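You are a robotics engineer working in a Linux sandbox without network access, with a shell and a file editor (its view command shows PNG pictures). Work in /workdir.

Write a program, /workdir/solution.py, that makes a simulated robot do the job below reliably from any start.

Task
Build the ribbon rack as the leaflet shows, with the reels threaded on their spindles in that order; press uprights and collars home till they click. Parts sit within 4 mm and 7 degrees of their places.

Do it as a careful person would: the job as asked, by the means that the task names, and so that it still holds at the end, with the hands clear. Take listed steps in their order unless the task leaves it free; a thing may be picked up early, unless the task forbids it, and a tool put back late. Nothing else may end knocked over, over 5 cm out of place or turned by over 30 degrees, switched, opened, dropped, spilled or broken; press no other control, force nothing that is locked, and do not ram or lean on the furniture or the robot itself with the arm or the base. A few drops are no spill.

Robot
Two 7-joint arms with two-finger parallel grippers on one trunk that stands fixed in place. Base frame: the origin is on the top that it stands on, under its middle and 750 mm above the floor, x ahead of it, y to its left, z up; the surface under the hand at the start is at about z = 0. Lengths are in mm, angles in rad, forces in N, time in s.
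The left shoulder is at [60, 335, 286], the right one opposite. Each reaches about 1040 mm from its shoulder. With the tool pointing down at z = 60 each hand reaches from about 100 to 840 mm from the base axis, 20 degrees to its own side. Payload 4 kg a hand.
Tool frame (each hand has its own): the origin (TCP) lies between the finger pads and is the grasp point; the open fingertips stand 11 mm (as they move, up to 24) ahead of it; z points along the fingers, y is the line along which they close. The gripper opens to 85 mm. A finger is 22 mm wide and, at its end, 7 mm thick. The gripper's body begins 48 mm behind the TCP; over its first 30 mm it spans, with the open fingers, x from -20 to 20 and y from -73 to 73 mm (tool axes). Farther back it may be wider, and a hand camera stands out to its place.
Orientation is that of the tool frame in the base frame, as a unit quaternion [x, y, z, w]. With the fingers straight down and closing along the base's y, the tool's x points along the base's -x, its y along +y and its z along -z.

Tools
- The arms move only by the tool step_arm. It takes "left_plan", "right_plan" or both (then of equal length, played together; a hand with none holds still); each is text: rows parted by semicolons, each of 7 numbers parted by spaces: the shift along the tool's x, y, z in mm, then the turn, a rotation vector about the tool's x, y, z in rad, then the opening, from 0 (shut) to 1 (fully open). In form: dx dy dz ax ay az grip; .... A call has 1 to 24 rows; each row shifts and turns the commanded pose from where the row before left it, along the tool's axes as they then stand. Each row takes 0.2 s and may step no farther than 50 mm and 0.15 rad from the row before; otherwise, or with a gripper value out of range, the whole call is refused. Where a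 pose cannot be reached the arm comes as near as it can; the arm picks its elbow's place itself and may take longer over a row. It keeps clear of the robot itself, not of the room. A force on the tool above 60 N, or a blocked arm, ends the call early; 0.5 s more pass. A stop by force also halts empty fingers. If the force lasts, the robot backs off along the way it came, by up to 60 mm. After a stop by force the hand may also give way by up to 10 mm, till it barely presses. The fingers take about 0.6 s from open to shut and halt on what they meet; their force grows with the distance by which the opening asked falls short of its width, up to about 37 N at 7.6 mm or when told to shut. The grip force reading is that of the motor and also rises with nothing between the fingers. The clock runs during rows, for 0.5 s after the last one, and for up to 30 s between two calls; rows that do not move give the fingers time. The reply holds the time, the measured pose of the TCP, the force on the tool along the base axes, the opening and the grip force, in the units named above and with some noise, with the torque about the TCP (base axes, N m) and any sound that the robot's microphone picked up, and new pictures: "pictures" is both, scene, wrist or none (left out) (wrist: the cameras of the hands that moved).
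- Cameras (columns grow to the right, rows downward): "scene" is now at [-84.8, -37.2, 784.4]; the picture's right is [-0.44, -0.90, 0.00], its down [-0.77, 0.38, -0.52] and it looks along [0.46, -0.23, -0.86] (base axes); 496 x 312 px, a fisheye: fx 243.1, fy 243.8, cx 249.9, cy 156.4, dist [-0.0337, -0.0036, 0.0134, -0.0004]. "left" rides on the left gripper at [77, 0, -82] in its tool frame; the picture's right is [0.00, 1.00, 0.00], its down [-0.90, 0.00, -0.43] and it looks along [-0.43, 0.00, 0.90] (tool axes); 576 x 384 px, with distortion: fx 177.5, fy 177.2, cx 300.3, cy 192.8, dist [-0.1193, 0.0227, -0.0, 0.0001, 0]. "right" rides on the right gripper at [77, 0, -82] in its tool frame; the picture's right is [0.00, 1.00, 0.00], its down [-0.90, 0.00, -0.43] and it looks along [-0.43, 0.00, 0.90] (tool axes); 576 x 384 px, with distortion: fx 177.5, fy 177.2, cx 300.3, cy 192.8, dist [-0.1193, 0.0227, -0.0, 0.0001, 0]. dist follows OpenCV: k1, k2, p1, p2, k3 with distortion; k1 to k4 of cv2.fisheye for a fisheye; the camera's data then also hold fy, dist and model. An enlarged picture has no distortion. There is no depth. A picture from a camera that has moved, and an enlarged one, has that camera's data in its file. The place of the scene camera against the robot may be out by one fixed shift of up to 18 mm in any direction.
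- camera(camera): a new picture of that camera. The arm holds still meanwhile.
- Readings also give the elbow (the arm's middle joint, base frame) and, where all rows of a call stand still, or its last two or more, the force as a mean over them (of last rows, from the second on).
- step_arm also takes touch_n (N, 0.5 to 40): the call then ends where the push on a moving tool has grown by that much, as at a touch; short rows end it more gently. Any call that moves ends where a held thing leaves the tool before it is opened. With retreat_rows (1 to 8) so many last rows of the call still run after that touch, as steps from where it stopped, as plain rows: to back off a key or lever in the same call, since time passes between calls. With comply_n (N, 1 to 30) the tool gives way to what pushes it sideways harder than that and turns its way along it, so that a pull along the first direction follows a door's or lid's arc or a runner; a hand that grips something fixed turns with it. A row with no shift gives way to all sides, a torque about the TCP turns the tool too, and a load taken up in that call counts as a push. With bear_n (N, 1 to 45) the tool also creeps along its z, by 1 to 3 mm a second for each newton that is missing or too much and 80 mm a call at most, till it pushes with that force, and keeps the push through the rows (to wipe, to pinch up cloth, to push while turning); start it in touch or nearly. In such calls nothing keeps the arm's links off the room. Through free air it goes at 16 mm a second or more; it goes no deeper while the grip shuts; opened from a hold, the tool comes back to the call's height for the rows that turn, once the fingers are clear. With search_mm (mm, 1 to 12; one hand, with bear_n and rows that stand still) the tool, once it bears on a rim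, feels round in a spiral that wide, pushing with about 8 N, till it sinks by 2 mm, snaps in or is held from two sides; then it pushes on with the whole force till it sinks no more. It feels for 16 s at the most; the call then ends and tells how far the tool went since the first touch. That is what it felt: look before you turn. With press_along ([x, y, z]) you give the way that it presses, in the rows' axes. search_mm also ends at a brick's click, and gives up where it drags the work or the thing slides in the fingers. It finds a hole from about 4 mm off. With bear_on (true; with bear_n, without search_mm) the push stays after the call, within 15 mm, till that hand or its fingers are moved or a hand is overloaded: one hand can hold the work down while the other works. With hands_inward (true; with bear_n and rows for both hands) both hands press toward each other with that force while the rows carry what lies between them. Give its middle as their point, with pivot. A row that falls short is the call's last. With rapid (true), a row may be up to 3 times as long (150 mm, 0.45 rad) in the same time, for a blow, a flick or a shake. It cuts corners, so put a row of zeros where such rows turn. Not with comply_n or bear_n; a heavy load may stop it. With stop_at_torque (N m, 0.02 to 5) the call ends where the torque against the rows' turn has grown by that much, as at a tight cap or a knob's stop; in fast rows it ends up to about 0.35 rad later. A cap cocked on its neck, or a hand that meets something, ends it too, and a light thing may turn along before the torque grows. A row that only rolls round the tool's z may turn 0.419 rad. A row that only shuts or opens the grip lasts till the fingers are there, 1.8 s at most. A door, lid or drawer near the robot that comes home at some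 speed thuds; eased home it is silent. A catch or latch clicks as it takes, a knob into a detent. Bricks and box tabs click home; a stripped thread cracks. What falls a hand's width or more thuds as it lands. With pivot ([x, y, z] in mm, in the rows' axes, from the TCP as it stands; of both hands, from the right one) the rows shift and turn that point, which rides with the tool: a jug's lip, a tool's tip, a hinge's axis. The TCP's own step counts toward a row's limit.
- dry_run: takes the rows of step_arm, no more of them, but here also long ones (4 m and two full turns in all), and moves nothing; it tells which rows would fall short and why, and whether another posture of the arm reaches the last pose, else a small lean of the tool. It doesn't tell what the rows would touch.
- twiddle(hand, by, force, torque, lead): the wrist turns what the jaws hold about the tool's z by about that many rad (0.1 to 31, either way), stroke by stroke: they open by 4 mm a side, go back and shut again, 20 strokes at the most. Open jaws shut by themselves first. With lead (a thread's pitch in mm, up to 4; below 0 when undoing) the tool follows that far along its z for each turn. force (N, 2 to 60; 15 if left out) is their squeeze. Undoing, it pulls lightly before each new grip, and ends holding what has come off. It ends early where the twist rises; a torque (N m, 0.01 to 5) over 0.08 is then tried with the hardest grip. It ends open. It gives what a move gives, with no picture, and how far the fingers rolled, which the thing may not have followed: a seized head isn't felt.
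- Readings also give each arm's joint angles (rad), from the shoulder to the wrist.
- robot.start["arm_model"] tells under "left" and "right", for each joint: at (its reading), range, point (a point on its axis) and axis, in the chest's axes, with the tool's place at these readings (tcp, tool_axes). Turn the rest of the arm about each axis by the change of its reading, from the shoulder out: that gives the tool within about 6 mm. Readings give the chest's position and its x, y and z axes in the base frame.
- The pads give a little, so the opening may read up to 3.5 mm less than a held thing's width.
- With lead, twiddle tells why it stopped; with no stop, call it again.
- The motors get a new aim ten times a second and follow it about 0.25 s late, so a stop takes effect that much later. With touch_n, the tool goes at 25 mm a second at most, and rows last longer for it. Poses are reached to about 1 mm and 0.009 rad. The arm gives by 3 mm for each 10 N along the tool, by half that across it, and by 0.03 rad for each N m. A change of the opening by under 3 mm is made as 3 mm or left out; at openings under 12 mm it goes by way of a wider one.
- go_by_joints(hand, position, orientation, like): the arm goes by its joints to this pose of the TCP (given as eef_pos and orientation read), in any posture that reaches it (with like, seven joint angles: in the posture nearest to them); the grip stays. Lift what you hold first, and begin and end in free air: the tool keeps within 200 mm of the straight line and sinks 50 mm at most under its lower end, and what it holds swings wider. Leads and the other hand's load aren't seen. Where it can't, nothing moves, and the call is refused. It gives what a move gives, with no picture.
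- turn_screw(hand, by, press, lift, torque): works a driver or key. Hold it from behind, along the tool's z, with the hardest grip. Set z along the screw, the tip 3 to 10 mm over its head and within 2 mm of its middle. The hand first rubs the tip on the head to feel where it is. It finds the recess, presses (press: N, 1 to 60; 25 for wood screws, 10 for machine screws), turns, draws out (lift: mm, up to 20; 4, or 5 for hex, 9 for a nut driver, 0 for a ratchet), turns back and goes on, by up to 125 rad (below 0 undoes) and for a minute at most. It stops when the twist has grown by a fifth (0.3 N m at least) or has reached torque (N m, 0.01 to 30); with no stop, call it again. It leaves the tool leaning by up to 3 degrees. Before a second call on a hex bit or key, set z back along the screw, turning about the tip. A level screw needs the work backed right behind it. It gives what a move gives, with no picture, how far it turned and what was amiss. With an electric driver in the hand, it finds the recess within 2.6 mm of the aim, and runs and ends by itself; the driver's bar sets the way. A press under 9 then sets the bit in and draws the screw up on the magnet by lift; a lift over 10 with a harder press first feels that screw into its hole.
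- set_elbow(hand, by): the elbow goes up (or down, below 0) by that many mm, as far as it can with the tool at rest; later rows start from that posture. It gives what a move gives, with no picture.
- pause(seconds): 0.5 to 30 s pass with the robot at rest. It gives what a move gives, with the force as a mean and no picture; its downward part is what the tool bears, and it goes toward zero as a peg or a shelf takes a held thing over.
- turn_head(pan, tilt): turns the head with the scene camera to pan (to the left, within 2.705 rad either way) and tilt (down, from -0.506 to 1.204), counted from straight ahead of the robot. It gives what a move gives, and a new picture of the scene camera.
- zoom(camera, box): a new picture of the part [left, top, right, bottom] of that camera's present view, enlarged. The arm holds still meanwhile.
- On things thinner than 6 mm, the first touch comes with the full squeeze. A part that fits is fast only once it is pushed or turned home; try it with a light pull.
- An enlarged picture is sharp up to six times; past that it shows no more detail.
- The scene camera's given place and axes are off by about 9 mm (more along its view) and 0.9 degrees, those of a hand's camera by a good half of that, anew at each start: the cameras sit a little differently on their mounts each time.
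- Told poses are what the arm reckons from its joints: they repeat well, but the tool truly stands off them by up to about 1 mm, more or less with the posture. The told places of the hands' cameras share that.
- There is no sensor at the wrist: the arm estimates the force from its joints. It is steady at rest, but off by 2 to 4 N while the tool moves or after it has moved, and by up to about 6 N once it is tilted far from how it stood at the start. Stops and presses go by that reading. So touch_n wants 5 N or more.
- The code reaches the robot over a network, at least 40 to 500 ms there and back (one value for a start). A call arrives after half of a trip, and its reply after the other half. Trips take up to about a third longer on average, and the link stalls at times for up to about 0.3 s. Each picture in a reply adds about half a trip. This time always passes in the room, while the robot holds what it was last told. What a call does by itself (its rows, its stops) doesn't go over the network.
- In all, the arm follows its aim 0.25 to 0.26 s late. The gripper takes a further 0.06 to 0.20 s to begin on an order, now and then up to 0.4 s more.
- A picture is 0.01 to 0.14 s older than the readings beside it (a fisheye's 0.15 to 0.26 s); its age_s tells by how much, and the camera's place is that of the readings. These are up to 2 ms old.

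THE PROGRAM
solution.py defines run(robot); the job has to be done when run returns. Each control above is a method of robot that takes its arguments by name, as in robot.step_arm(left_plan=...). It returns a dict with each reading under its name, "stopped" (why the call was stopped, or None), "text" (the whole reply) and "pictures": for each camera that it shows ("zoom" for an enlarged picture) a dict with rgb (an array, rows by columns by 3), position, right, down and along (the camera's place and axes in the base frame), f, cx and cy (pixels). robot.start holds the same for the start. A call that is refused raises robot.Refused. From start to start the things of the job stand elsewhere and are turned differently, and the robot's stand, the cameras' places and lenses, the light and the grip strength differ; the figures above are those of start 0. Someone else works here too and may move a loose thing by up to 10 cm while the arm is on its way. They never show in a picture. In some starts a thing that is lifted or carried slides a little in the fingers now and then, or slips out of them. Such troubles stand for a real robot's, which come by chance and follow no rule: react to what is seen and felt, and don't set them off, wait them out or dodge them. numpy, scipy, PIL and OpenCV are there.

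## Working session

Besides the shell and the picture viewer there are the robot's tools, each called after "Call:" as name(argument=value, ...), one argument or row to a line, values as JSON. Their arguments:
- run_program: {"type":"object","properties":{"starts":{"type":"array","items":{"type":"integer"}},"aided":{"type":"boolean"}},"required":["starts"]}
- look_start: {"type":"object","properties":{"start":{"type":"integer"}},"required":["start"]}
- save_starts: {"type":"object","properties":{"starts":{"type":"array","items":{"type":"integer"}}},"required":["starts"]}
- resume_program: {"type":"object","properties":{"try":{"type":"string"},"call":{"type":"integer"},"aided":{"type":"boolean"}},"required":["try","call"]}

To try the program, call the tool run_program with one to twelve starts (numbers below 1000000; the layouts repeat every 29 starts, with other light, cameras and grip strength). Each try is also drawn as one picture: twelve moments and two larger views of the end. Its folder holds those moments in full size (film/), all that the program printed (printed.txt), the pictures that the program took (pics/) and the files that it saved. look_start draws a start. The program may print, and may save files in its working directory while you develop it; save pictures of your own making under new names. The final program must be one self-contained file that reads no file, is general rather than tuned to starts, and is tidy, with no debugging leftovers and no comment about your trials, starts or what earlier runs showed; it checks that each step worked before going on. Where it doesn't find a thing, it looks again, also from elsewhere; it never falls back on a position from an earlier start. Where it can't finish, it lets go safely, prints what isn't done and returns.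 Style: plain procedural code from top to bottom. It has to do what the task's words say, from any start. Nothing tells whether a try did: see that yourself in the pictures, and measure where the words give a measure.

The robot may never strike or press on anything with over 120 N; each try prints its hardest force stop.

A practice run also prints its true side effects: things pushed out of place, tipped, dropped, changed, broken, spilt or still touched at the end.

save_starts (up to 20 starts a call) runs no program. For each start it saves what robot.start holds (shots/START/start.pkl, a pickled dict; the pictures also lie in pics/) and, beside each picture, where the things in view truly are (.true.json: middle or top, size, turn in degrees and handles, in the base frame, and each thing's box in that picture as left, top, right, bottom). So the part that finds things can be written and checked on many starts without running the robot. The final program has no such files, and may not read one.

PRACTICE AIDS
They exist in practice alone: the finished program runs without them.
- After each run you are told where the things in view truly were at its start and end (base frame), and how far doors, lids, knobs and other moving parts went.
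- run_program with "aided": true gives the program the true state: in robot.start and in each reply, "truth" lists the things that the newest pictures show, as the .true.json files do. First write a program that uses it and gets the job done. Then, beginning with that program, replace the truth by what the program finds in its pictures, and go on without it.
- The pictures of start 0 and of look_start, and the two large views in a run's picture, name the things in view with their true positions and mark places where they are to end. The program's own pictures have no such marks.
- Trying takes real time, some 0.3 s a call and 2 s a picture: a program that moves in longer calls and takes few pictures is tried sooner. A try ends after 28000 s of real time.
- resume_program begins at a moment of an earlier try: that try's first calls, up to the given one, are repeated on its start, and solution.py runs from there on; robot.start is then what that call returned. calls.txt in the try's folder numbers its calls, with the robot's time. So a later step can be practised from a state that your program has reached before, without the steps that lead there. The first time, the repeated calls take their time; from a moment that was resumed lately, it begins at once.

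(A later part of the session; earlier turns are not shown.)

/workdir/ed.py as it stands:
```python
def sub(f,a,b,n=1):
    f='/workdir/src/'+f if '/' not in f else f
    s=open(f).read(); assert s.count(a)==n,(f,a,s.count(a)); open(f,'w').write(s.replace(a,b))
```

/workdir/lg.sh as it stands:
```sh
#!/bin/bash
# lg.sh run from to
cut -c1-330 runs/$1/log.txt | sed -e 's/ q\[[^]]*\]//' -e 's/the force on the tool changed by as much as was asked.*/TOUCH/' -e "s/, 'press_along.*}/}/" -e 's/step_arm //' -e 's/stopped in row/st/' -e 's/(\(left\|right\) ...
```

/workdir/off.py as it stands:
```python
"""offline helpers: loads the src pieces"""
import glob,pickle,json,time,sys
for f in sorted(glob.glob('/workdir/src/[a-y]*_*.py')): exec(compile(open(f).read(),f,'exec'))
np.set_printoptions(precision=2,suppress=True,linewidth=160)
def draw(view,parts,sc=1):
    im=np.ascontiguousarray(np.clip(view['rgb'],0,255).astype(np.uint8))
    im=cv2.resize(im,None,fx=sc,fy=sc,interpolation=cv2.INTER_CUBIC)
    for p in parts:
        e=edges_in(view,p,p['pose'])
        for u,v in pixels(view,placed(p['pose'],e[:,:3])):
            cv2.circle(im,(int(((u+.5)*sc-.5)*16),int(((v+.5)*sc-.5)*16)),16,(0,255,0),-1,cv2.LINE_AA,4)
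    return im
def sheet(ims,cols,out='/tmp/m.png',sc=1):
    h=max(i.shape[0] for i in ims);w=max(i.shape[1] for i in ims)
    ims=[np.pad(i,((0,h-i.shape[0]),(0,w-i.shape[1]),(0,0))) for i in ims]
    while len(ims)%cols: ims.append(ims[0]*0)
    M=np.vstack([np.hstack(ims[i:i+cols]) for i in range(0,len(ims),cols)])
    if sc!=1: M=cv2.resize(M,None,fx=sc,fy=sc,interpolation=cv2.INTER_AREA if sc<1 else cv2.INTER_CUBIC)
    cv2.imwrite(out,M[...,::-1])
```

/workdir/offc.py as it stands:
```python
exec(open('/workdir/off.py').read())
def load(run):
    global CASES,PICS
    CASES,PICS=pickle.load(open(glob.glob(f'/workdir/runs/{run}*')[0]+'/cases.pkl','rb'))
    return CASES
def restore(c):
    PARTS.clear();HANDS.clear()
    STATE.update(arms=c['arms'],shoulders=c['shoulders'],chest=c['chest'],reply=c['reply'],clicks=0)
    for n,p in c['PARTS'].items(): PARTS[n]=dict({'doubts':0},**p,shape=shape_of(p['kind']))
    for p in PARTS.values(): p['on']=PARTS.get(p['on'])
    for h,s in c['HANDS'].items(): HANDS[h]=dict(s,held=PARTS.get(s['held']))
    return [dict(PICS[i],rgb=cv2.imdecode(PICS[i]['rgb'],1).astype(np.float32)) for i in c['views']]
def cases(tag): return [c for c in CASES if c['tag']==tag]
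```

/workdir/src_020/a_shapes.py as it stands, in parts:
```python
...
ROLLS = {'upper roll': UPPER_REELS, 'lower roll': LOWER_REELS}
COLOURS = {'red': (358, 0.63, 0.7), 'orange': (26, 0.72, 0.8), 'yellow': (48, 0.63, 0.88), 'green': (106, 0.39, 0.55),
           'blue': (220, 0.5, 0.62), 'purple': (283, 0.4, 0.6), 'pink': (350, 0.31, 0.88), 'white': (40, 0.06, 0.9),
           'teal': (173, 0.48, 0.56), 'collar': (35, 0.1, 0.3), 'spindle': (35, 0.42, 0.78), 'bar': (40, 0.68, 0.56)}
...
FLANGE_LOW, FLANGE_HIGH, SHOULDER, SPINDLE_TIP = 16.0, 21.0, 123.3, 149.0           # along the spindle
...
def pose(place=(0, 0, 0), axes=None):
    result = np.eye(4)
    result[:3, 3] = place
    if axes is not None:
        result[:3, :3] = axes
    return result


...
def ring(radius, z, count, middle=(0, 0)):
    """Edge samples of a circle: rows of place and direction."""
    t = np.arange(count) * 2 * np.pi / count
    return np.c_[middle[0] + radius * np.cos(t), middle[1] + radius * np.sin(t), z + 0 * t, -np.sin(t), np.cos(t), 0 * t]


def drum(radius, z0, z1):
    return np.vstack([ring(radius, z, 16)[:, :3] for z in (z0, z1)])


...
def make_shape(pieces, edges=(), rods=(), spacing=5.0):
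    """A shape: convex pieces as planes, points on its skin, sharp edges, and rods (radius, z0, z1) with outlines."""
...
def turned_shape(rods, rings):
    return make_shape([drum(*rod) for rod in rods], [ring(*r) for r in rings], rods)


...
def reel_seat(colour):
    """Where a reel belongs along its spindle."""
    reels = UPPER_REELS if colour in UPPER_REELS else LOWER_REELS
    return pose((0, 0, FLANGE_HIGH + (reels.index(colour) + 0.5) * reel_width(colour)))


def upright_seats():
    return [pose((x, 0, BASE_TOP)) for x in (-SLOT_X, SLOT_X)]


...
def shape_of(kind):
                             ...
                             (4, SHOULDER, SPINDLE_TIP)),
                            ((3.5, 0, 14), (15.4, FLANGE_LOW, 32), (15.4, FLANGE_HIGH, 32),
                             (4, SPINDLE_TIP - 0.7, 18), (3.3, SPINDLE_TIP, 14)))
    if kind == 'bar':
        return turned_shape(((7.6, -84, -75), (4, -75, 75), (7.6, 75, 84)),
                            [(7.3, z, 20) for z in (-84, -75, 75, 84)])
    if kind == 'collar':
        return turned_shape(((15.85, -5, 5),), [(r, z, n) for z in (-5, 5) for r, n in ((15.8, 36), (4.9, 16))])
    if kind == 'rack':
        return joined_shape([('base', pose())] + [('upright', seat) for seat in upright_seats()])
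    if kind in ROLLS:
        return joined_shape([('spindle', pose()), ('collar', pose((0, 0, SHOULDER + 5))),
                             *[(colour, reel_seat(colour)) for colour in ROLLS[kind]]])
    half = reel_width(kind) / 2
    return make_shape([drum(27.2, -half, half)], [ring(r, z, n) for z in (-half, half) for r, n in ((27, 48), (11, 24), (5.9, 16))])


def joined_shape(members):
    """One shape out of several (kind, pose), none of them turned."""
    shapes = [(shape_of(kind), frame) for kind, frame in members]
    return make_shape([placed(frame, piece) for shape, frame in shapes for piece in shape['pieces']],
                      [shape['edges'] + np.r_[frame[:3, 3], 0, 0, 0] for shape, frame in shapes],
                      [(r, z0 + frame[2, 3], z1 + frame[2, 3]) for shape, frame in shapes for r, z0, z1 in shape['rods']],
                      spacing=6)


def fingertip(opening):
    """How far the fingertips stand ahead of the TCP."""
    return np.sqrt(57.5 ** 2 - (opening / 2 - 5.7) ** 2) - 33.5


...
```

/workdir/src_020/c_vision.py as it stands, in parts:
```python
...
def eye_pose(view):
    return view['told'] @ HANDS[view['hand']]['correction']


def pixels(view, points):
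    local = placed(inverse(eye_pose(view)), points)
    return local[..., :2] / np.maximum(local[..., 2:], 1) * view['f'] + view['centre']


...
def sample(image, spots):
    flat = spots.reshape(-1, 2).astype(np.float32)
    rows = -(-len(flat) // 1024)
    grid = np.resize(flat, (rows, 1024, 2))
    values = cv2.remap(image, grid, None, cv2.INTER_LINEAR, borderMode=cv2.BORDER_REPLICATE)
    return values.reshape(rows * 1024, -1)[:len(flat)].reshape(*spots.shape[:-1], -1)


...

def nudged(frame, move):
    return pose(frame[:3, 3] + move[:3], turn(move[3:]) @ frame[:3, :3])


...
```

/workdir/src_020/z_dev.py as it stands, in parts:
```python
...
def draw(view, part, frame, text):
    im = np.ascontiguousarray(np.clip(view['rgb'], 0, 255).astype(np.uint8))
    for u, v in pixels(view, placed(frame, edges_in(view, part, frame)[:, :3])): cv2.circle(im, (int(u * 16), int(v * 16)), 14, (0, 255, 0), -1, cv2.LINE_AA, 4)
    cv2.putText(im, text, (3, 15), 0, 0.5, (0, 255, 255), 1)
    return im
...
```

```bash
cd /workdir; cat > /tmp/e1.py <<'E'
exec(open('/workdir/ed.py').read())
sub('a_shapes.py',"""    if kind in ROLLS:
        return joined_shape([('spindle', pose()), ('collar', pose((0, 0, SHOULDER + 5))),
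                             *[(colour, reel_seat(colour)) for colour in ROLLS[kind]]])
""","""    if kind in ROLLS:
        joints = np.linspace(FLANGE_HIGH + 2, SHOULDER - 0.3, len(ROLLS[kind]) + 1)
        return turned_shape(((4, 0, FLANGE_LOW), (16, FLANGE_LOW, FLANGE_HIGH), (27.2, joints[0], joints[-1]),
                             (15.85, SHOULDER, SHOULDER + 10), (4, SHOULDER + 10, SPINDLE_TIP)),
                            ((3.5, 0, 14), (15.4, FLANGE_LOW, 32), (15.4, FLANGE_HIGH, 32), *[(27, z, 40) for z in joints],
                             (15.8, SHOULDER, 36), (15.8, SHOULDER + 10, 36), (4, SPINDLE_TIP - 0.7, 18)))
""")
sub('a_shapes.py',"""    if kind == 'rack':
        return joined_shape([('base', pose())] + [('upright', seat) for seat in upright_seats()])
""","""    if kind == 'rack':
        members = [(shape_of('base'), np.zeros(3))] + [(shape_of('upright'), seat[:3, 3]) for seat in upright_seats()]
        return make_shape([piece + shift for shape, shift in members for piece in shape['pieces']],
                          [shape['edges'] + np.r_[shift, 0, 0, 0] for shape, shift in members], spacing=6)
""")
s=open('/workdir/src/a_shapes.py').read()
i=s.index('def joined_shape');j=s.index('def fingertip')
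open('/workdir/src/a_shapes.py','w').write(s[:i]+s[j:])
sub('a_shapes.py',"""    return make_shape([drum(*rod) for rod in rods], [ring(*r) for r in rings], rods)""",
"""    return make_shape([drum(*rod) for rod in rods], [ring(*r) for r in rings], [rod for rod in rods if rod[0] < 20])""")
sub('a_shapes.py',"""    return make_shape([drum(27.2, -half, half)], [ring(r, z, n) for z in (-half, half) for r, n in ((27, 48), (11, 24), (5.9, 16))])""",
"""    return turned_shape(((27.2, -half, half),), [(r, z, n) for z in (-half, half) for r, n in ((27, 48), (11, 24), (5.9, 16))])""")
sub('c_vision.py',"""def nudged(frame, move):""",'''def chroma(hue, saturation):
    return saturation * np.exp(1j * np.radians(hue))


def colour_share(part, views, frames):
    """For each of these poses of a roll: how well the views show every reel's colour where that would be."""
    reels, shown, agreed = ROLLS[part['kind']], 1e-6, 0.0
    expected = np.array([chroma(*COLOURS[colour][:2]) for colour in reels])[:, None, None]
    heights = np.array([reel_seat(colour)[2, 3] for colour in reels])[:, None, None] + np.array([[-3], [6]])
    for view in views:
        eyes = np.einsum('nij,ni->nj', frames[:, :3, :3], eye_pose(view)[:3, 3] - frames[:, :3, 3])
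        bearings = np.arctan2(eyes[:, 1], eyes[:, 0])[:, None, None, None] + np.array([-0.5, 0, 0.5])
        local = np.stack(np.broadcast_arrays(27 * np.cos(bearings), 27 * np.sin(bearings), heights), -1)
        points = np.einsum('nij,nabcj->nabci', frames[:, :3, :3], local) + frames[:, None, None, None, :3, 3]
        spots = pixels(view, points)
        hsv = cv2.cvtColor(sample(view['rgb'], spots).reshape(-1, 1, 3) / 255, cv2.COLOR_RGB2HSV).reshape(points.shape)
        inside = ((spots > 0) & (spots < view['rgb'].shape[1::-1])).all(-1)
        agreed += (inside * np.exp(-np.abs((chroma(hsv[..., 0], hsv[..., 1]) - expected) / 0.25) ** 2)).sum((1, 2, 3))
        shown += np.maximum(inside.sum((1, 2, 3)), 3 * len(reels))
    return agreed / shown


def nudged(frame, move):''')
E
python3 /tmp/e1.py; python3 t17.py held > /tmp/held_new.txt & python3 t17.py seat > /tmp/seat_new.txt; wait; cat /tmp/held_new.txt; grep -v bar /tmp/seat_new.txt
```

```text
019_start10 102 upper roll True 0.91 col 0.55 axial -3.5 dz -4.9 lat 4.9 rot 2.8  1.6s
019_start13 81 upper roll True 0.93 col 0.63 axial -2.2 dz -1.4 lat 1.4 rot 0.7  0.5s
019_start13 117 lower roll True 0.91 col 0.44 axial -0.2 dz -0.6 lat 0.6 rot 1.1  0.5s
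019_start2 73 upper roll True 0.92 col 0.61 axial -1.8 dz -1.0 lat 1.2 rot 0.7  0.3s
019_start2 183 lower roll True 0.90 col 0.55 axial -1.6 dz -2.3 lat 2.8 rot 2.2  0.3s
019_start7 81 upper roll True 0.91 col 0.66 axial -2.7 dz -2.8 lat 2.8 rot 2.9  0.4s
019_start7 141 lower roll True 0.96 col 0.74 axial -2.0 dz -2.3 lat 2.3 rot 3.0  0.5s
019_start8 84 upper roll True 0.93 col 0.77 axial -3.2 dz -0.9 lat 0.9 rot 0.5  0.4s
019_start9 82 upper roll True 0.91 col 0.63 axial -1.2 dz -4.0 lat 4.0 rot 2.8  0.4s
020_start0 87 upper roll True 0.91 col 0.53 axial -2.0 dz -4.1 lat 4.1 rot 2.5  0.4s
020_start0 122 lower roll True 0.93 col 0.81 axial -0.3 dz -1.9 lat 1.9 rot 0.4  0.3s
020_start1 112 upper roll True 0.89 col 0.64 axial -2.7 dz -3.1 lat 3.1 rot 0.8  0.4s
020_start1 147 lower roll True 0.96 col 0.71 axial -2.0 dz -0.9 lat 0.9 rot 1.7  0.3s
020_start10 80 upper roll True 0.87 col 0.52 axial -1.4 dz -0.6 lat 0.6 rot 1.3  0.3s
020_start10 118 lower roll True 0.97 col 0.12 axial -2.8 dz -2.9 lat 3.4 rot 1.6  0.4s
020_start14 88 upper roll True 0.90 col 0.51 axial -1.3 dz 0.4 lat 0.5 rot 0.9  0.3s
020_start2 83 upper roll True 0.72 col 0.17 axial -6.4 dz 1.5 lat 1.5 rot 21.9  0.3s
020_start3 77 upper roll True 0.92 col 0.68 axial -1.4 dz -0.7 lat 0.9 rot 0.5  0.4s
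020_start3 129 lower roll True 0.95 col 0.89 axial -3.3 dz -2.5 lat 2.9 rot 1.4  0.3s
020_start4 89 upper roll True 0.92 col 0.72 axial -1.3 dz -0.7 lat 0.8 rot 0.9  0.3s
020_start4 137 lower roll True 0.94 col 0.63 axial -2.5 dz -0.5 lat 0.7 rot 0.9  0.3s
020_start5 108 upper roll True 0.88 col 0.54 axial -3.3 dz -5.2 lat 5.2 rot 3.5  0.3s
020_start5 149 lower roll True 0.92 col 0.69 axial -2.2 dz -3.9 lat 4.8 rot 1.2  0.3s
020_start8 86 upper roll True 0.93 col 0.84 axial -3.8 dz -3.1 lat 3.0 rot 0.3  0.4s
020_start8 145 lower roll True 0.91 col 0.87 axial -4.1 dz -2.9 lat 3.2 rot 0.7  0.3s
020_start9 124 upper roll True 0.90 col 0.52 axial -1.9 dz -4.4 lat 4.4 rot 3.0  0.5s
019_start10 104 upper roll True 0.96 col 0.78 axial -0.3 dz -0.2 lat 0.6 rot 0.1  1.3s
019_start13 83 upper roll True 0.98 col 0.72 axial -0.0 dz -0.3 lat 0.3 rot 0.3  0.2s
019_start13 119 lower roll True 0.90 col 0.79 axial -1.5 dz -0.4 lat 0.7 rot 0.2  0.3s
019_start2 75 upper roll True 0.96 col 0.89 axial -1.0 dz -0.3 lat 0.6 rot 0.2  0.3s
019_start2 185 lower roll True 0.91 col 0.78 axial -0.9 dz -0.5 lat 1.4 rot 0.2  0.4s
019_start2 197 lower roll True 0.91 col 0.83 axial -0.8 dz -0.2 lat 0.3 rot 0.2  0.2s
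019_start7 83 upper roll True 0.97 col 0.93 axial -1.7 dz -0.3 lat 0.3 rot 0.3  0.2s
019_start7 145 lower roll True 0.94 col 0.90 axial -0.1 dz -0.1 lat 1.0 rot 0.0  0.2s
019_start9 84 upper roll True 0.95 col 0.74 axial 0.5 dz -0.3 lat 0.6 rot 0.1  0.2s
020_start0 89 upper roll True 0.93 col 0.85 axial -0.7 dz -0.3 lat 0.5 rot 0.1  0.2s
020_start0 124 lower roll True 0.92 col 0.95 axial 1.0 dz -0.3 lat 0.5 rot 0.2  0.2s
020_start1 114 upper roll True 0.97 col 0.82 axial 1.2 dz -0.4 lat 0.4 rot 0.2  0.3s
020_start1 149 lower roll True 0.95 col 0.92 axial 1.2 dz -0.2 lat 0.5 rot 0.3  0.2s
020_start10 82 upper roll True 0.94 col 0.79 axial -0.7 dz -0.3 lat 0.6 rot 0.1  0.3s
020_start10 122 lower roll True 0.88 col 0.76 axial -1.6 dz -0.5 lat 1.3 rot 0.4  0.2s
020_start14 90 upper roll True 0.96 col 0.71 axial -0.3 dz -0.3 lat 0.4 rot 0.1  0.2s
020_start2 89 upper roll False 0.62 col 0.07 axial 0.1 dz 0.0 lat 0.8 rot 0.9  0.2s
020_start3 79 upper roll True 0.98 col 0.88 axial -0.1 dz -0.4 lat 0.4 rot 0.1  0.2s
020_start3 131 lower roll True 0.91 col 0.91 axial 1.4 dz -0.4 lat 0.4 rot 0.5  0.2s
020_start4 91 upper roll True 0.96 col 0.92 axial 0.3 dz -0.4 lat 0.5 rot 0.1  0.2s
020_start4 139 lower roll True 0.88 col 0.91 axial -0.6 dz -0.2 lat 0.9 rot 0.1  0.2s
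020_start5 110 upper roll True 0.94 col 0.85 axial -0.3 dz -0.3 lat 0.3 rot 0.5  0.3s
020_start5 155 lower roll True 0.88 col 0.94 axial 1.1 dz -0.4 lat 0.4 rot 0.3  0.2s
020_start8 88 upper roll True 0.98 col 0.88 axial 1.1 dz -0.3 lat 0.5 rot 0.1  0.2s
020_start8 149 lower roll True 0.96 col 0.93 axial 0.5 dz -0.3 lat 0.4 rot 0.2  0.2s
020_start9 126 upper roll True 0.94 col 0.81 axial -1.0 dz -0.2 lat 0.2 rot 0.0  0.2s
```

```bash
cd /workdir; python3 -c "
exec(open('off.py').read())
I=pickle.load(open('/tmp/held.pkl','rb'));sheet([I[i] for i in (0,2,8,9,14,15,21,22,25)],3,sc=0.9)"
```

```text
(no output)
```

View /tmp/m.png

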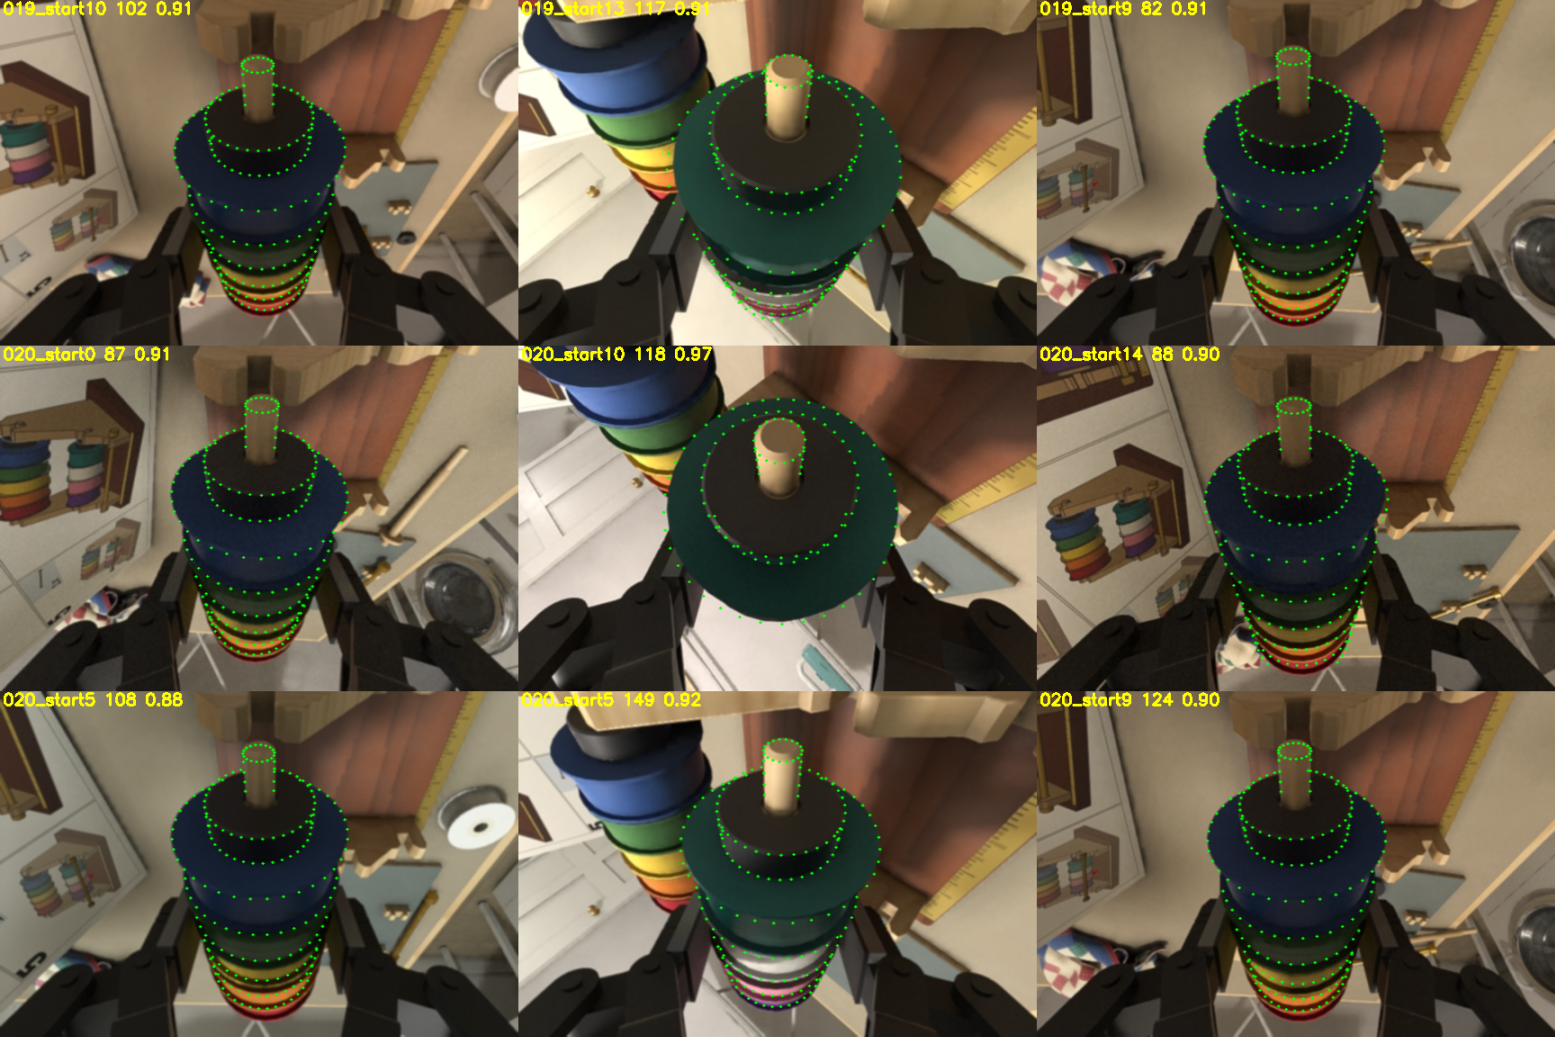

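```bash
cd /workdir; ./lg.sh 020_start14 442 552 | grep "^\[" | cut -c1-220 | grep -v " rest " | head -50; cat > t18.py <<'E'
exec(open('/workdir/offc.py').read())
ims=[]
for run,i in (('020_start14',-6),('020_start2',-6),('020_start9',-6)):
    load(run);V=restore(cases('round')[i]);V.sort(key=lambda v:v['told'][1,3])
    ims+=[draw(v,[]) for v in V[:4]]
sheet(ims,4,sc=0.7)
E
python3 t18.py
```

```text
[459 t850.6] look_round case 124 8
[467 t879.2] fit 116 k136 c467 close lower roll 0.00 d[-74.3   2.9 245.1] r[-0.9  0.2 -1.1] at [ 242.9 -316.5  277.1]
[467 t879.2] colour [30.6 56.7 45. ]
[467 t879.2] fit 117 k136 c467 close lower roll 0.00 d[-74.3   2.9 245.1] r[-0.9  0.2 -1.1] at [ 242.9 -316.5  277.1]
[467 t879.2] colour [39.1 30.  63.2]
[467 t879.2] close lower roll False 2
[478 t904.7] fit 119 k138 c478 close lower roll 0.58 d[-71.7   4.1 238.9] r[-3.   0.6 -3. ] at [ 239.4 -340.7  270.9]
[478 t904.7] colour [27.9 60.9 24.3]
[478 t904.7] fit 120 k138 c478 close lower roll 0.50 d[-71.7   4.1 238.9] r[-3.   0.6 -3. ] at [ 239.4 -340.7  270.9]
[478 t904.7] colour [36.7 29.3 61.8]
[478 t904.7] close lower roll False 2
[486 t921.3] fit 122 k140 c486 close lower roll 0.58 d[ 2.  -3.7 19.8] r[12.  -0.4 -0.3] at [ 490.  -307.3   51.8]
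[486 t921.3] colour [34.3 44.7 89.5]
[486 t921.3] fit 123 k140 c486 close lower roll 0.24 d[ 2.  -3.7 19.8] r[12.  -0.4 -0.3] at [ 490.  -307.3   51.8]
[486 t921.3] colour [34.5 48.3 61.1]
[486 t921.3] close lower roll False 2
[495 t938.3] fit 125 k142 c495 close lower roll 0.51 d[ 1.4  5.5 -7.6] r[-1.5 -5.4  1.9] at [ 425.5 -276.7   24.4]
[495 t938.3] colour [29.9 32.7 59. ]
[495 t938.3] fit 126 k142 c495 close lower roll 0.55 d[ 1.4  5.5 -7.6] r[-1.5 -5.4  1.9] at [ 425.5 -276.7   24.4]
[495 t938.3] colour [11.  25.3 48.8]
[495 t938.3] close lower roll False 2
[506 t963.6] fit 128 k144 c506 close lower roll 0.46 d[  0.3  -0.7 -17.7] r[-1.  -6.1 -1.5] at [ 280.4 -274.5   14.3]
[506 t963.6] colour [36.4 32.1 54.9]
[506 t963.6] fit 129 k144 c506 close lower roll 0.30 d[  0.3  -0.7 -17.7] r[-1.  -6.1 -1.5] at [ 280.4 -274.5   14.3]
[506 t963.6] colour [25.  31.5 54.6]
[506 t963.6] close lower roll False 2
[506 t963.6] stock 145 LOST ['lower roll'] {'bar': ([651.0, -383.0, 13.0], 93), 'upper roll': ([432.0, -30.0, 119.0], 90)}
[506 t963.6] TROUBLE the lower roll is not to be seen
[523 t995.7] look_round case 146 8
[531 t1024.2] fit 135 k152 c531 close lower roll 0.24 d[-40.2   2.  127.8] r[0.9 0.  0.4] at [438.8 -62.7 159.8]
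[531 t1024.2] colour [23.9 58.6 43.6]
[531 t1024.2] fit 136 k152 c531 close lower roll 0.41 d[-40.2   2.  127.8] r[0.9 0.  0.4] at [438.8 -62.7 159.8]
[531 t1024.2] colour [37.1 26.4 37.7]
[531 t1024.2] close lower roll False 2
[537 t1035.3] fit 138 k154 c537 close lower roll 0.43 d[  2.1 133.7  15.7] r[   0.3   15.5 -176.4] at [ 472.7 -259.9   47.7]
[537 t1035.3] colour [30.  36.7 48. ]
[537 t1035.3] fit 139 k154 c537 close lower roll 0.38 d[  2.1 133.7  15.7] r[   0.3   15.5 -176.4] at [ 472.7 -259.9   47.7]
[537 t1035.3] colour [33.4 52.4 54.2]
[537 t1035.3] close lower roll False 2
[542 t1042.4] fit 141 k156 c542 close lower roll 0.57 d[ -2.4 -23.6  13.7] r[ 7.2 -0.  -0.3] at [ 477.9 -305.1   45.7]
[542 t1042.4] colour [35.  44.7 78.2]
[542 t1042.4] fit 142 k156 c542 close lower roll 0.25 d[ -2.4 -23.6  13.7] r[ 7.2 -0.  -0.3] at [ 477.9 -305.1   45.7]
[542 t1042.4] colour [35.  48.4 66.5]
[542 t1042.4] close lower roll False 2
[546 t1047.5] fit 144 k158 c546 close lower roll 0.26 d[-5.5 18.7 -8.9] r[-4.2 -0.2  3.3] at [519.9 -73.   23.1]
[546 t1047.5] colour [30.5 36.7 45.6]
[546 t1047.5] fit 145 k158 c546 close lower roll 0.34 d[-5.5 18.7 -8.9] r[-4.2 -0.2  3.3] at [519.9 -73.   23.1]
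[546 t1047.5] colour [32.9 35.9 40.3]
[546 t1047.5] close lower roll False 2
[552 t1056.9] fit 147 k160 c552 close lower roll 0.26 d[-6.5 24.1  7.3] r[-11.4  -0.1  -0.2] at [ 485.8 -282.9   39.3]
```

View /tmp/m.png

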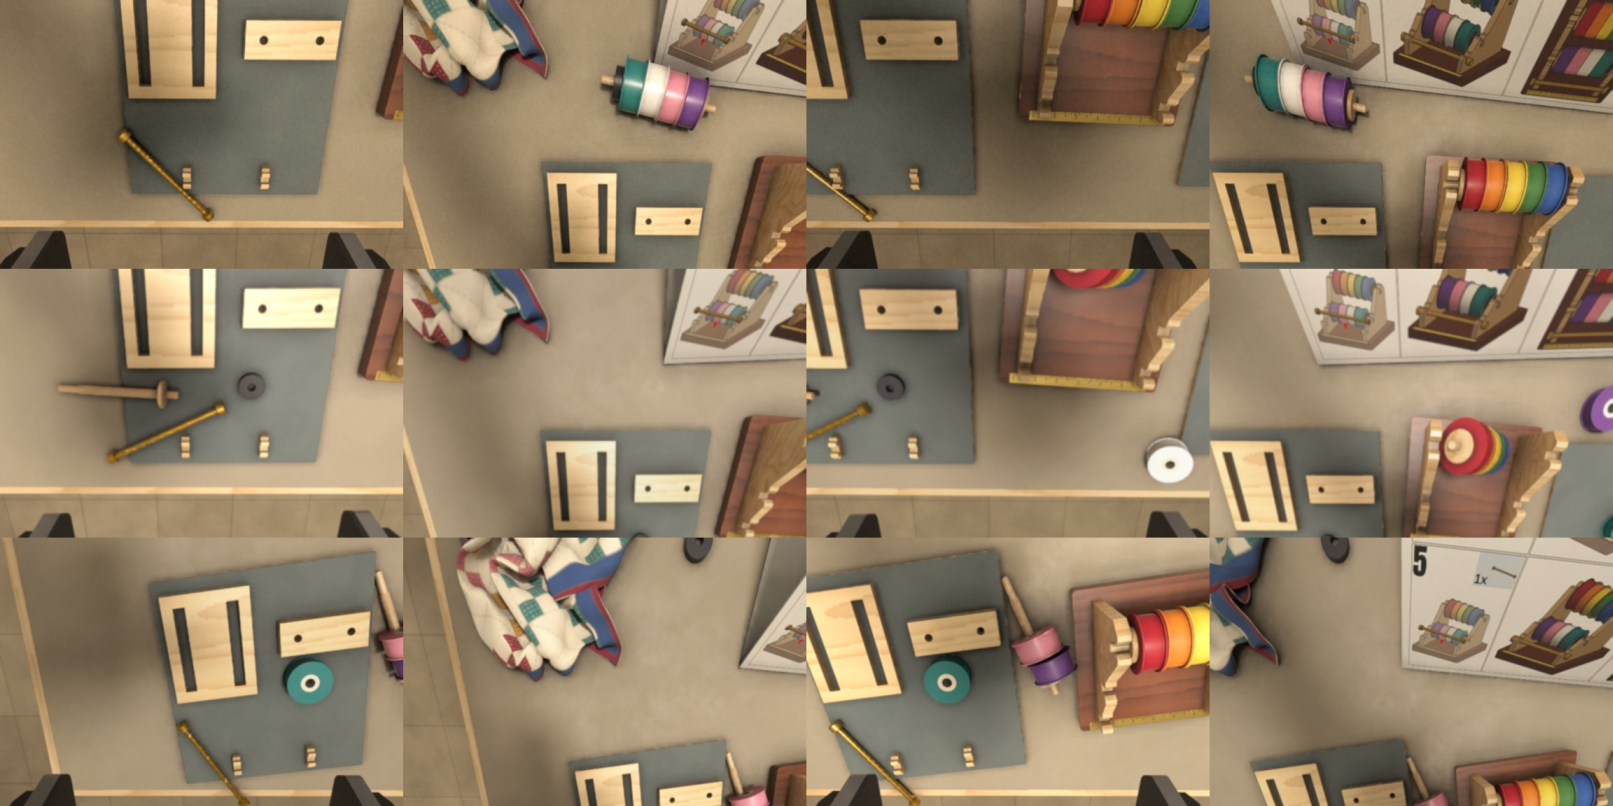

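```bash
cd /workdir; ./lg.sh 020_start5 86 109; echo; ./lg.sh 020_start9 128 171 | cut -c1-200
```

```text
  86 right 12r {'touch_n': 6.0} t208.9 p[465.6, -343.2, 87.8] e[0.2 0.6 0.1] F[1.5, 0.5, 1.8] w24.0 
  87 right 3r  t210.7 p[465.5, -343.3, 88.1] e[0.1 0.5 0.4] F[1.5, 0.2, 2.3] w12.1 
  88 right 6r  t212.7 p[465.3, -343.8, 118.5] e[-0.1 -0.   0.8] F[1.9, -0.3, -0.7] w12.1 
  89 right 15r  t216.6 p[485.5, -151.6, 268.6] e[0.6 0.5 0.9] F[0.1, 1.2, 0.3] w12.1 
  90 right 14r  t220.2 p[502.0, 12.1, 112.7] e[ 0.4 -0.   0.7] F[-0.9, -1.8, 2.1] w12.1 
[91 t220.2] fit 38 k40 c91 held upright 1 0.78 d[-1.2 -0.2 -0.9] r[-0.1  1.  -0. ] at [518.7  13.3  45.8]
[92 t220.2] fit 39 k41 c92 rest base 0.95 d[ 0.  -0.6 -0.1] r[ 0. -0. -0.] at [525.7 -52.3  -0.1]
  93 right 1r  t222.3 p[501.8, 12.1, 113.0] e[0.1 0.6 0.4] F[-1.4, -1.7, 1.4] w12.1 
  94 right 1r  t223.3 p[502.0, 10.6, 112.9] e[ 0.3 -0.9  0.3] F[-2.0, -2.0, 2.0] w12.1 
  95 right 8r {'touch_n': 6} t225.5 p[502.0, 11.8, 101.6] e[ 0.3  0.3 11. ] F[-1.4, -0.6, 4.0] w12.1 st 7 : TOUCH
  96 right 5r {'touch_n': 11} t227.3 p[502.2, 11.7, 100.3] e[0.5 0.2 9.7] F[0.4, 0.8, 2.9] w12.1 st 5 : TOUCH
  97 right 3r {'bear_n': 9, 'search_mm': 4} t242.6 p[500.3, 15.7, 91.4] e[-1.4  4.2 -8.9] F[0.0, 1.2, -1.6] w12.1 the right tool went since the first touch: [-1.6, 3.9, -8.0] st 3 (right h
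  98 right 1r {'touch_n': 9} t243.6 p[500.6, 15.7, 90.5] e[ 0.3  0.  -0.1] F[-0.2, 1.4, 0.1] w12.1 
  99 right 3r  t245.0 p[500.8, 15.7, 90.3] e[0.5 0.  3.7] F[1.1, 1.0, 6.2] w12.1 
  100 right 3r  t246.4 p[501.0, 15.9, 89.6] e[0.7 0.2 7. ] F[-0.2, 0.2, 11.5] w12.1 
  101 right 3r  t247.8 p[501.0, 16.1, 89.4] e[ 0.7  0.4 10.8] F[-2.8, -1.5, 18.4] w12.1 
  102 right 3r  t249.2 p[501.2, 16.4, 89.2] e[ 0.9  0.7 13.4] F[-4.3, -2.4, 23.4] w12.1 
  103 right 3r  t250.6 p[500.5, 16.0, 89.7] e[0.2 0.3 0.5] F[1.1, 1.8, 0.9] w12.1 
  104 right 3r  t252.2 p[499.6, 15.6, 88.5] e[-0.7 -0.1 -0.7] F[1.1, 0.9, 1.1] w17.2 
  105 right 2r  t253.3 p[499.8, 15.8, 111.7] e[-0.5  0.1  0.5] F[1.9, 0.2, 1.0] w17.2 
  106 right 2r  t254.6 p[499.7, 15.4, 141.9] e[-0.6 -0.3  0.7] F[0.9, 0.1, 1.6] w17.2 
  107 right 3r  t256.4 p[499.7, 15.7, 141.0] e[-0.6  0.  -0.2] F[1.2, 0.4, 1.8] w12.1 
  108 right 2r  t258.0 p[531.2, 14.2, 130.0] e[-1.  -0.1 -0.7] F[0.1, 1.5, 0.6] w0.0 st 2 : the held thing left the tool; the commanded pose is now the measured one
[108 t258.0] TROUBLE the right hand was stopped: st 2 : the held thing left the tool; the commanded pose is now the measured one
  109 right 4r  t259.6 p[531.3, 14.0, 200.9] e[ 0.1 -0.2  0.9] F[0.7, 0.6, 1.0] w0.0 

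  128 right 1r  t308.3 p[506.5, -171.8, 111.5] e[ 0.5 -0.4  0.3] F[-1.3, 1.4, -0.8] w12.0 
  129 right 1r  t309.3 p[506.6, -170.8, 111.4] e[0.6 0.6 0.2] F[-1.1, 1.7, -0.4] w12.0 
  130 right 8r {'touch_n': 6} t311.2 p[506.5, -170.5, 102.5] e[ 0.5  0.9 13.3] F[-1.4, 0.6, 0.8] w12.0 st 6 : TOUCH
  131 right 5r {'touch_n': 11} t312.7 p[506.7, -170.6, 102.3] e[ 0.7  0.8 13.1] F[-1.4, 0.8, 1.0] w12.0 st 4 : TOUCH
  132 right 3r {'bear_n': 9, 'search_mm': 4} t319.9 p[505.6, -173.6, 95.8] e[-0.4 -2.2 -6.5] F[-2.1, 0.6, 0.3] w12.0 the right tool went since the first touch: [-1.3, -3.1, -6.8] st 3 (rig
  133 right 3r {'touch_n': 9} t321.4 p[505.6, -173.4, 95.7] e[0.  0.2 6.7] F[-1.7, 0.7, 0.3] w12.0 st 3 : TOUCH
  134 right 3r {'bear_n': 9, 'search_mm': 4} t338.8 p[506.8, -176.8, 91.8] e[ 1.2 -3.2 -3.9] F[0.1, 7.0, 6.8] w12.0 the right tool went since the first touch: [1.2, -3.6, -3.8]
  135 right 1r {'touch_n': 9} t339.7 p[506.3, -177.3, 91.7] e[-0.5 -0.5  5.9] F[-1.3, 6.9, 11.4] w12.0 
  136 right 3r  t341.0 p[506.2, -177.1, 91.8] e[-0.6 -0.3 10. ] F[-3.8, 6.4, 17.4] w12.0 
  137 right 3r  t342.3 p[506.2, -176.9, 91.8] e[-0.6 -0.1 13.3] F[-5.5, 5.9, 24.2] w12.0 
  138 right 3r  t343.7 p[505.0, -179.4, 91.9] e[-1.8 -2.6  0.1] F[-0.3, 4.6, 0.0] w12.0 
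  139 right 3r  t345.2 p[505.9, -181.5, 91.6] e[-0.9 -4.7 -0.2] F[0.3, 2.2, 0.2] w17.2 
  140 right 2r  t346.4 p[505.6, -181.3, 113.9] e[-1.2 -4.5  0.1] F[0.0, 0.6, -1.7] w17.2 
  141 right 2r  t347.5 p[505.3, -181.7, 143.5] e[-1.5 -4.9 -0.3] F[-1.1, 1.4, 0.2] w17.2 
  142 right 3r  t349.0 p[505.2, -181.9, 143.6] e[-1.6 -5.1 -0.2] F[-0.8, 1.4, 0.2] w0.0 
  143 right 2r  t350.4 p[533.0, -173.1, 129.9] e[-1.7 -5.9 -0.4] F[-1.5, 0.2, -0.3] w0.0 
  144 right 1r  t351.3 p[535.8, -167.4, 131.2] e[ 1.1 -0.2  0.9] F[-0.9, 0.7, -0.5] w0.0 
  145 right 10r {'touch_n': 6.0} t353.7 p[535.9, -167.5, 115.7] e[ 1.2 -0.3 13.4] F[-1.5, 0.5, 0.9] w0.0 st 8 : TOUCH
  146 right 3r  t355.0 p[535.9, -167.0, 115.6] e[1.2 0.2 3.9] F[-4.0, -0.2, 7.4] w0.0 
  147 right 3r  t356.4 p[536.1, -166.5, 115.4] e[1.4 0.7 7.7] F[-5.4, -0.3, 14.6] w0.0 
  148 right 3r  t357.8 p[536.2, -166.2, 115.4] e[ 1.5  1.  11.7] F[-7.9, -0.5, 22.0] w0.0 
  149 right 3r  t359.1 p[536.0, -165.1, 115.4] e[ 1.3  2.1 15.7] F[-9.8, -0.6, 28.9] w0.0 
  150 right 3r  t360.5 p[535.9, -164.7, 115.3] e[ 1.2  2.5 19.6] F[-12.0, -0.5, 36.1] w0.0 
  151 right 3r  t361.8 p[535.5, -162.2, 115.1] e[ 0.8  5.  23.4] F[-14.8, 0.0, 43.3] w0.0 
  152 right 3r  t363.1 p[535.5, -162.2, 115.1] e[ 0.8  5.  27.4] F[-16.8, -0.4, 50.3] w0.0 
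  153 right 2r  t364.3 p[535.5, -162.2, 115.1] e[ 0.8  5.  29.3] F[-17.4, -0.9, 52.2] w0.0 
  154 right 5r  t366.0 p[536.0, -166.6, 115.5] e[1.3 0.6 0.4] F[0.1, 2.4, 2.6] w0.0 
  155 right 2r  t367.1 p[535.3, -166.9, 135.2] e[ 0.6  0.3 -0.1] F[-0.2, 1.2, 0.2] w0.0 
  156 right 2r  t368.2 p[535.7, -166.8, 166.0] e[1.  0.4 0.7] F[-0.5, 0.4, -1.5] w0.0 
  157 right 3r  t369.6 p[535.4, -167.0, 165.1] e[ 0.7  0.2 -0.2] F[-0.4, 0.6, -1.7] w0.0 
  158 right 2r  t370.7 p[535.5, -167.1, 129.4] e[ 0.8  0.1 -0.9] F[-0.6, 0.9, 0.3] w0.0 
  159 right 1r  t371.6 p[534.6, -167.3, 131.0] e[-0.1 -0.1  0.7] F[-1.1, 1.7, -0.5] w0.0 
  160 right 10r {'touch_n': 6.0} t373.9 p[534.7, -166.8, 115.5] e[-0.   0.4 13.2] F[-1.0, 0.7, 0.2] w0.0 st 8 : TOUCH
  161 right 3r  t375.3 p[534.8, -166.5, 115.4] e[0.1 0.7 3.9] F[-3.3, 0.2, 7.2] w0.0 
  162 right 3r  t376.6 p[535.0, -166.3, 115.3] e[0.3 0.9 7.8] F[-5.7, -0.2, 14.1] w0.0 
  163 right 3r  t378.0 p[534.9, -166.5, 115.2] e[ 0.2  0.7 11.7] F[-8.1, -0.7, 21.5] w0.0 
  164 right 3r  t379.3 p[535.0, -166.1, 115.3] e[ 0.3  1.1 15.8] F[-10.9, -1.0, 28.9] w0.0 
  165 right 3r  t380.6 p[534.7, -165.0, 115.2] e[-0.   2.2 19.7] F[-13.1, -1.1, 35.9] w0.0 
  166 right 3r  t382.0 p[534.6, -164.0, 115.2] e[-0.1  3.2 23.7] F[-15.5, -0.8, 42.5] w0.0 
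  167 right 3r  t383.3 p[534.8, -163.3, 115.1] e[ 0.1  3.9 27.6] F[-17.8, -0.4, 49.4] w0.0 
  168 right 2r  t384.4 p[534.5, -161.9, 115.0] e[-0.2  5.3 29.8] F[-19.0, 1.0, 53.1] w0.0 
  169 right 5r  t386.1 p[534.6, -167.9, 115.7] e[-0.1 -0.7  0.7] F[-0.5, 1.4, 0.2] w0.0 
  170 right 2r  t387.2 p[533.9, -167.1, 136.1] e[-0.8  0.1  0.8] F[-0.5, -0.2, -0.5] w0.0 
[170 t387.2] TROUBLE the upright 2 did not click
  171 right 4r  t388.7 p[534.2, -167.5, 200.8] e[-0.5 -0.3  0.8] F[-0.7, 1.0, -0.3] w0.0 
```

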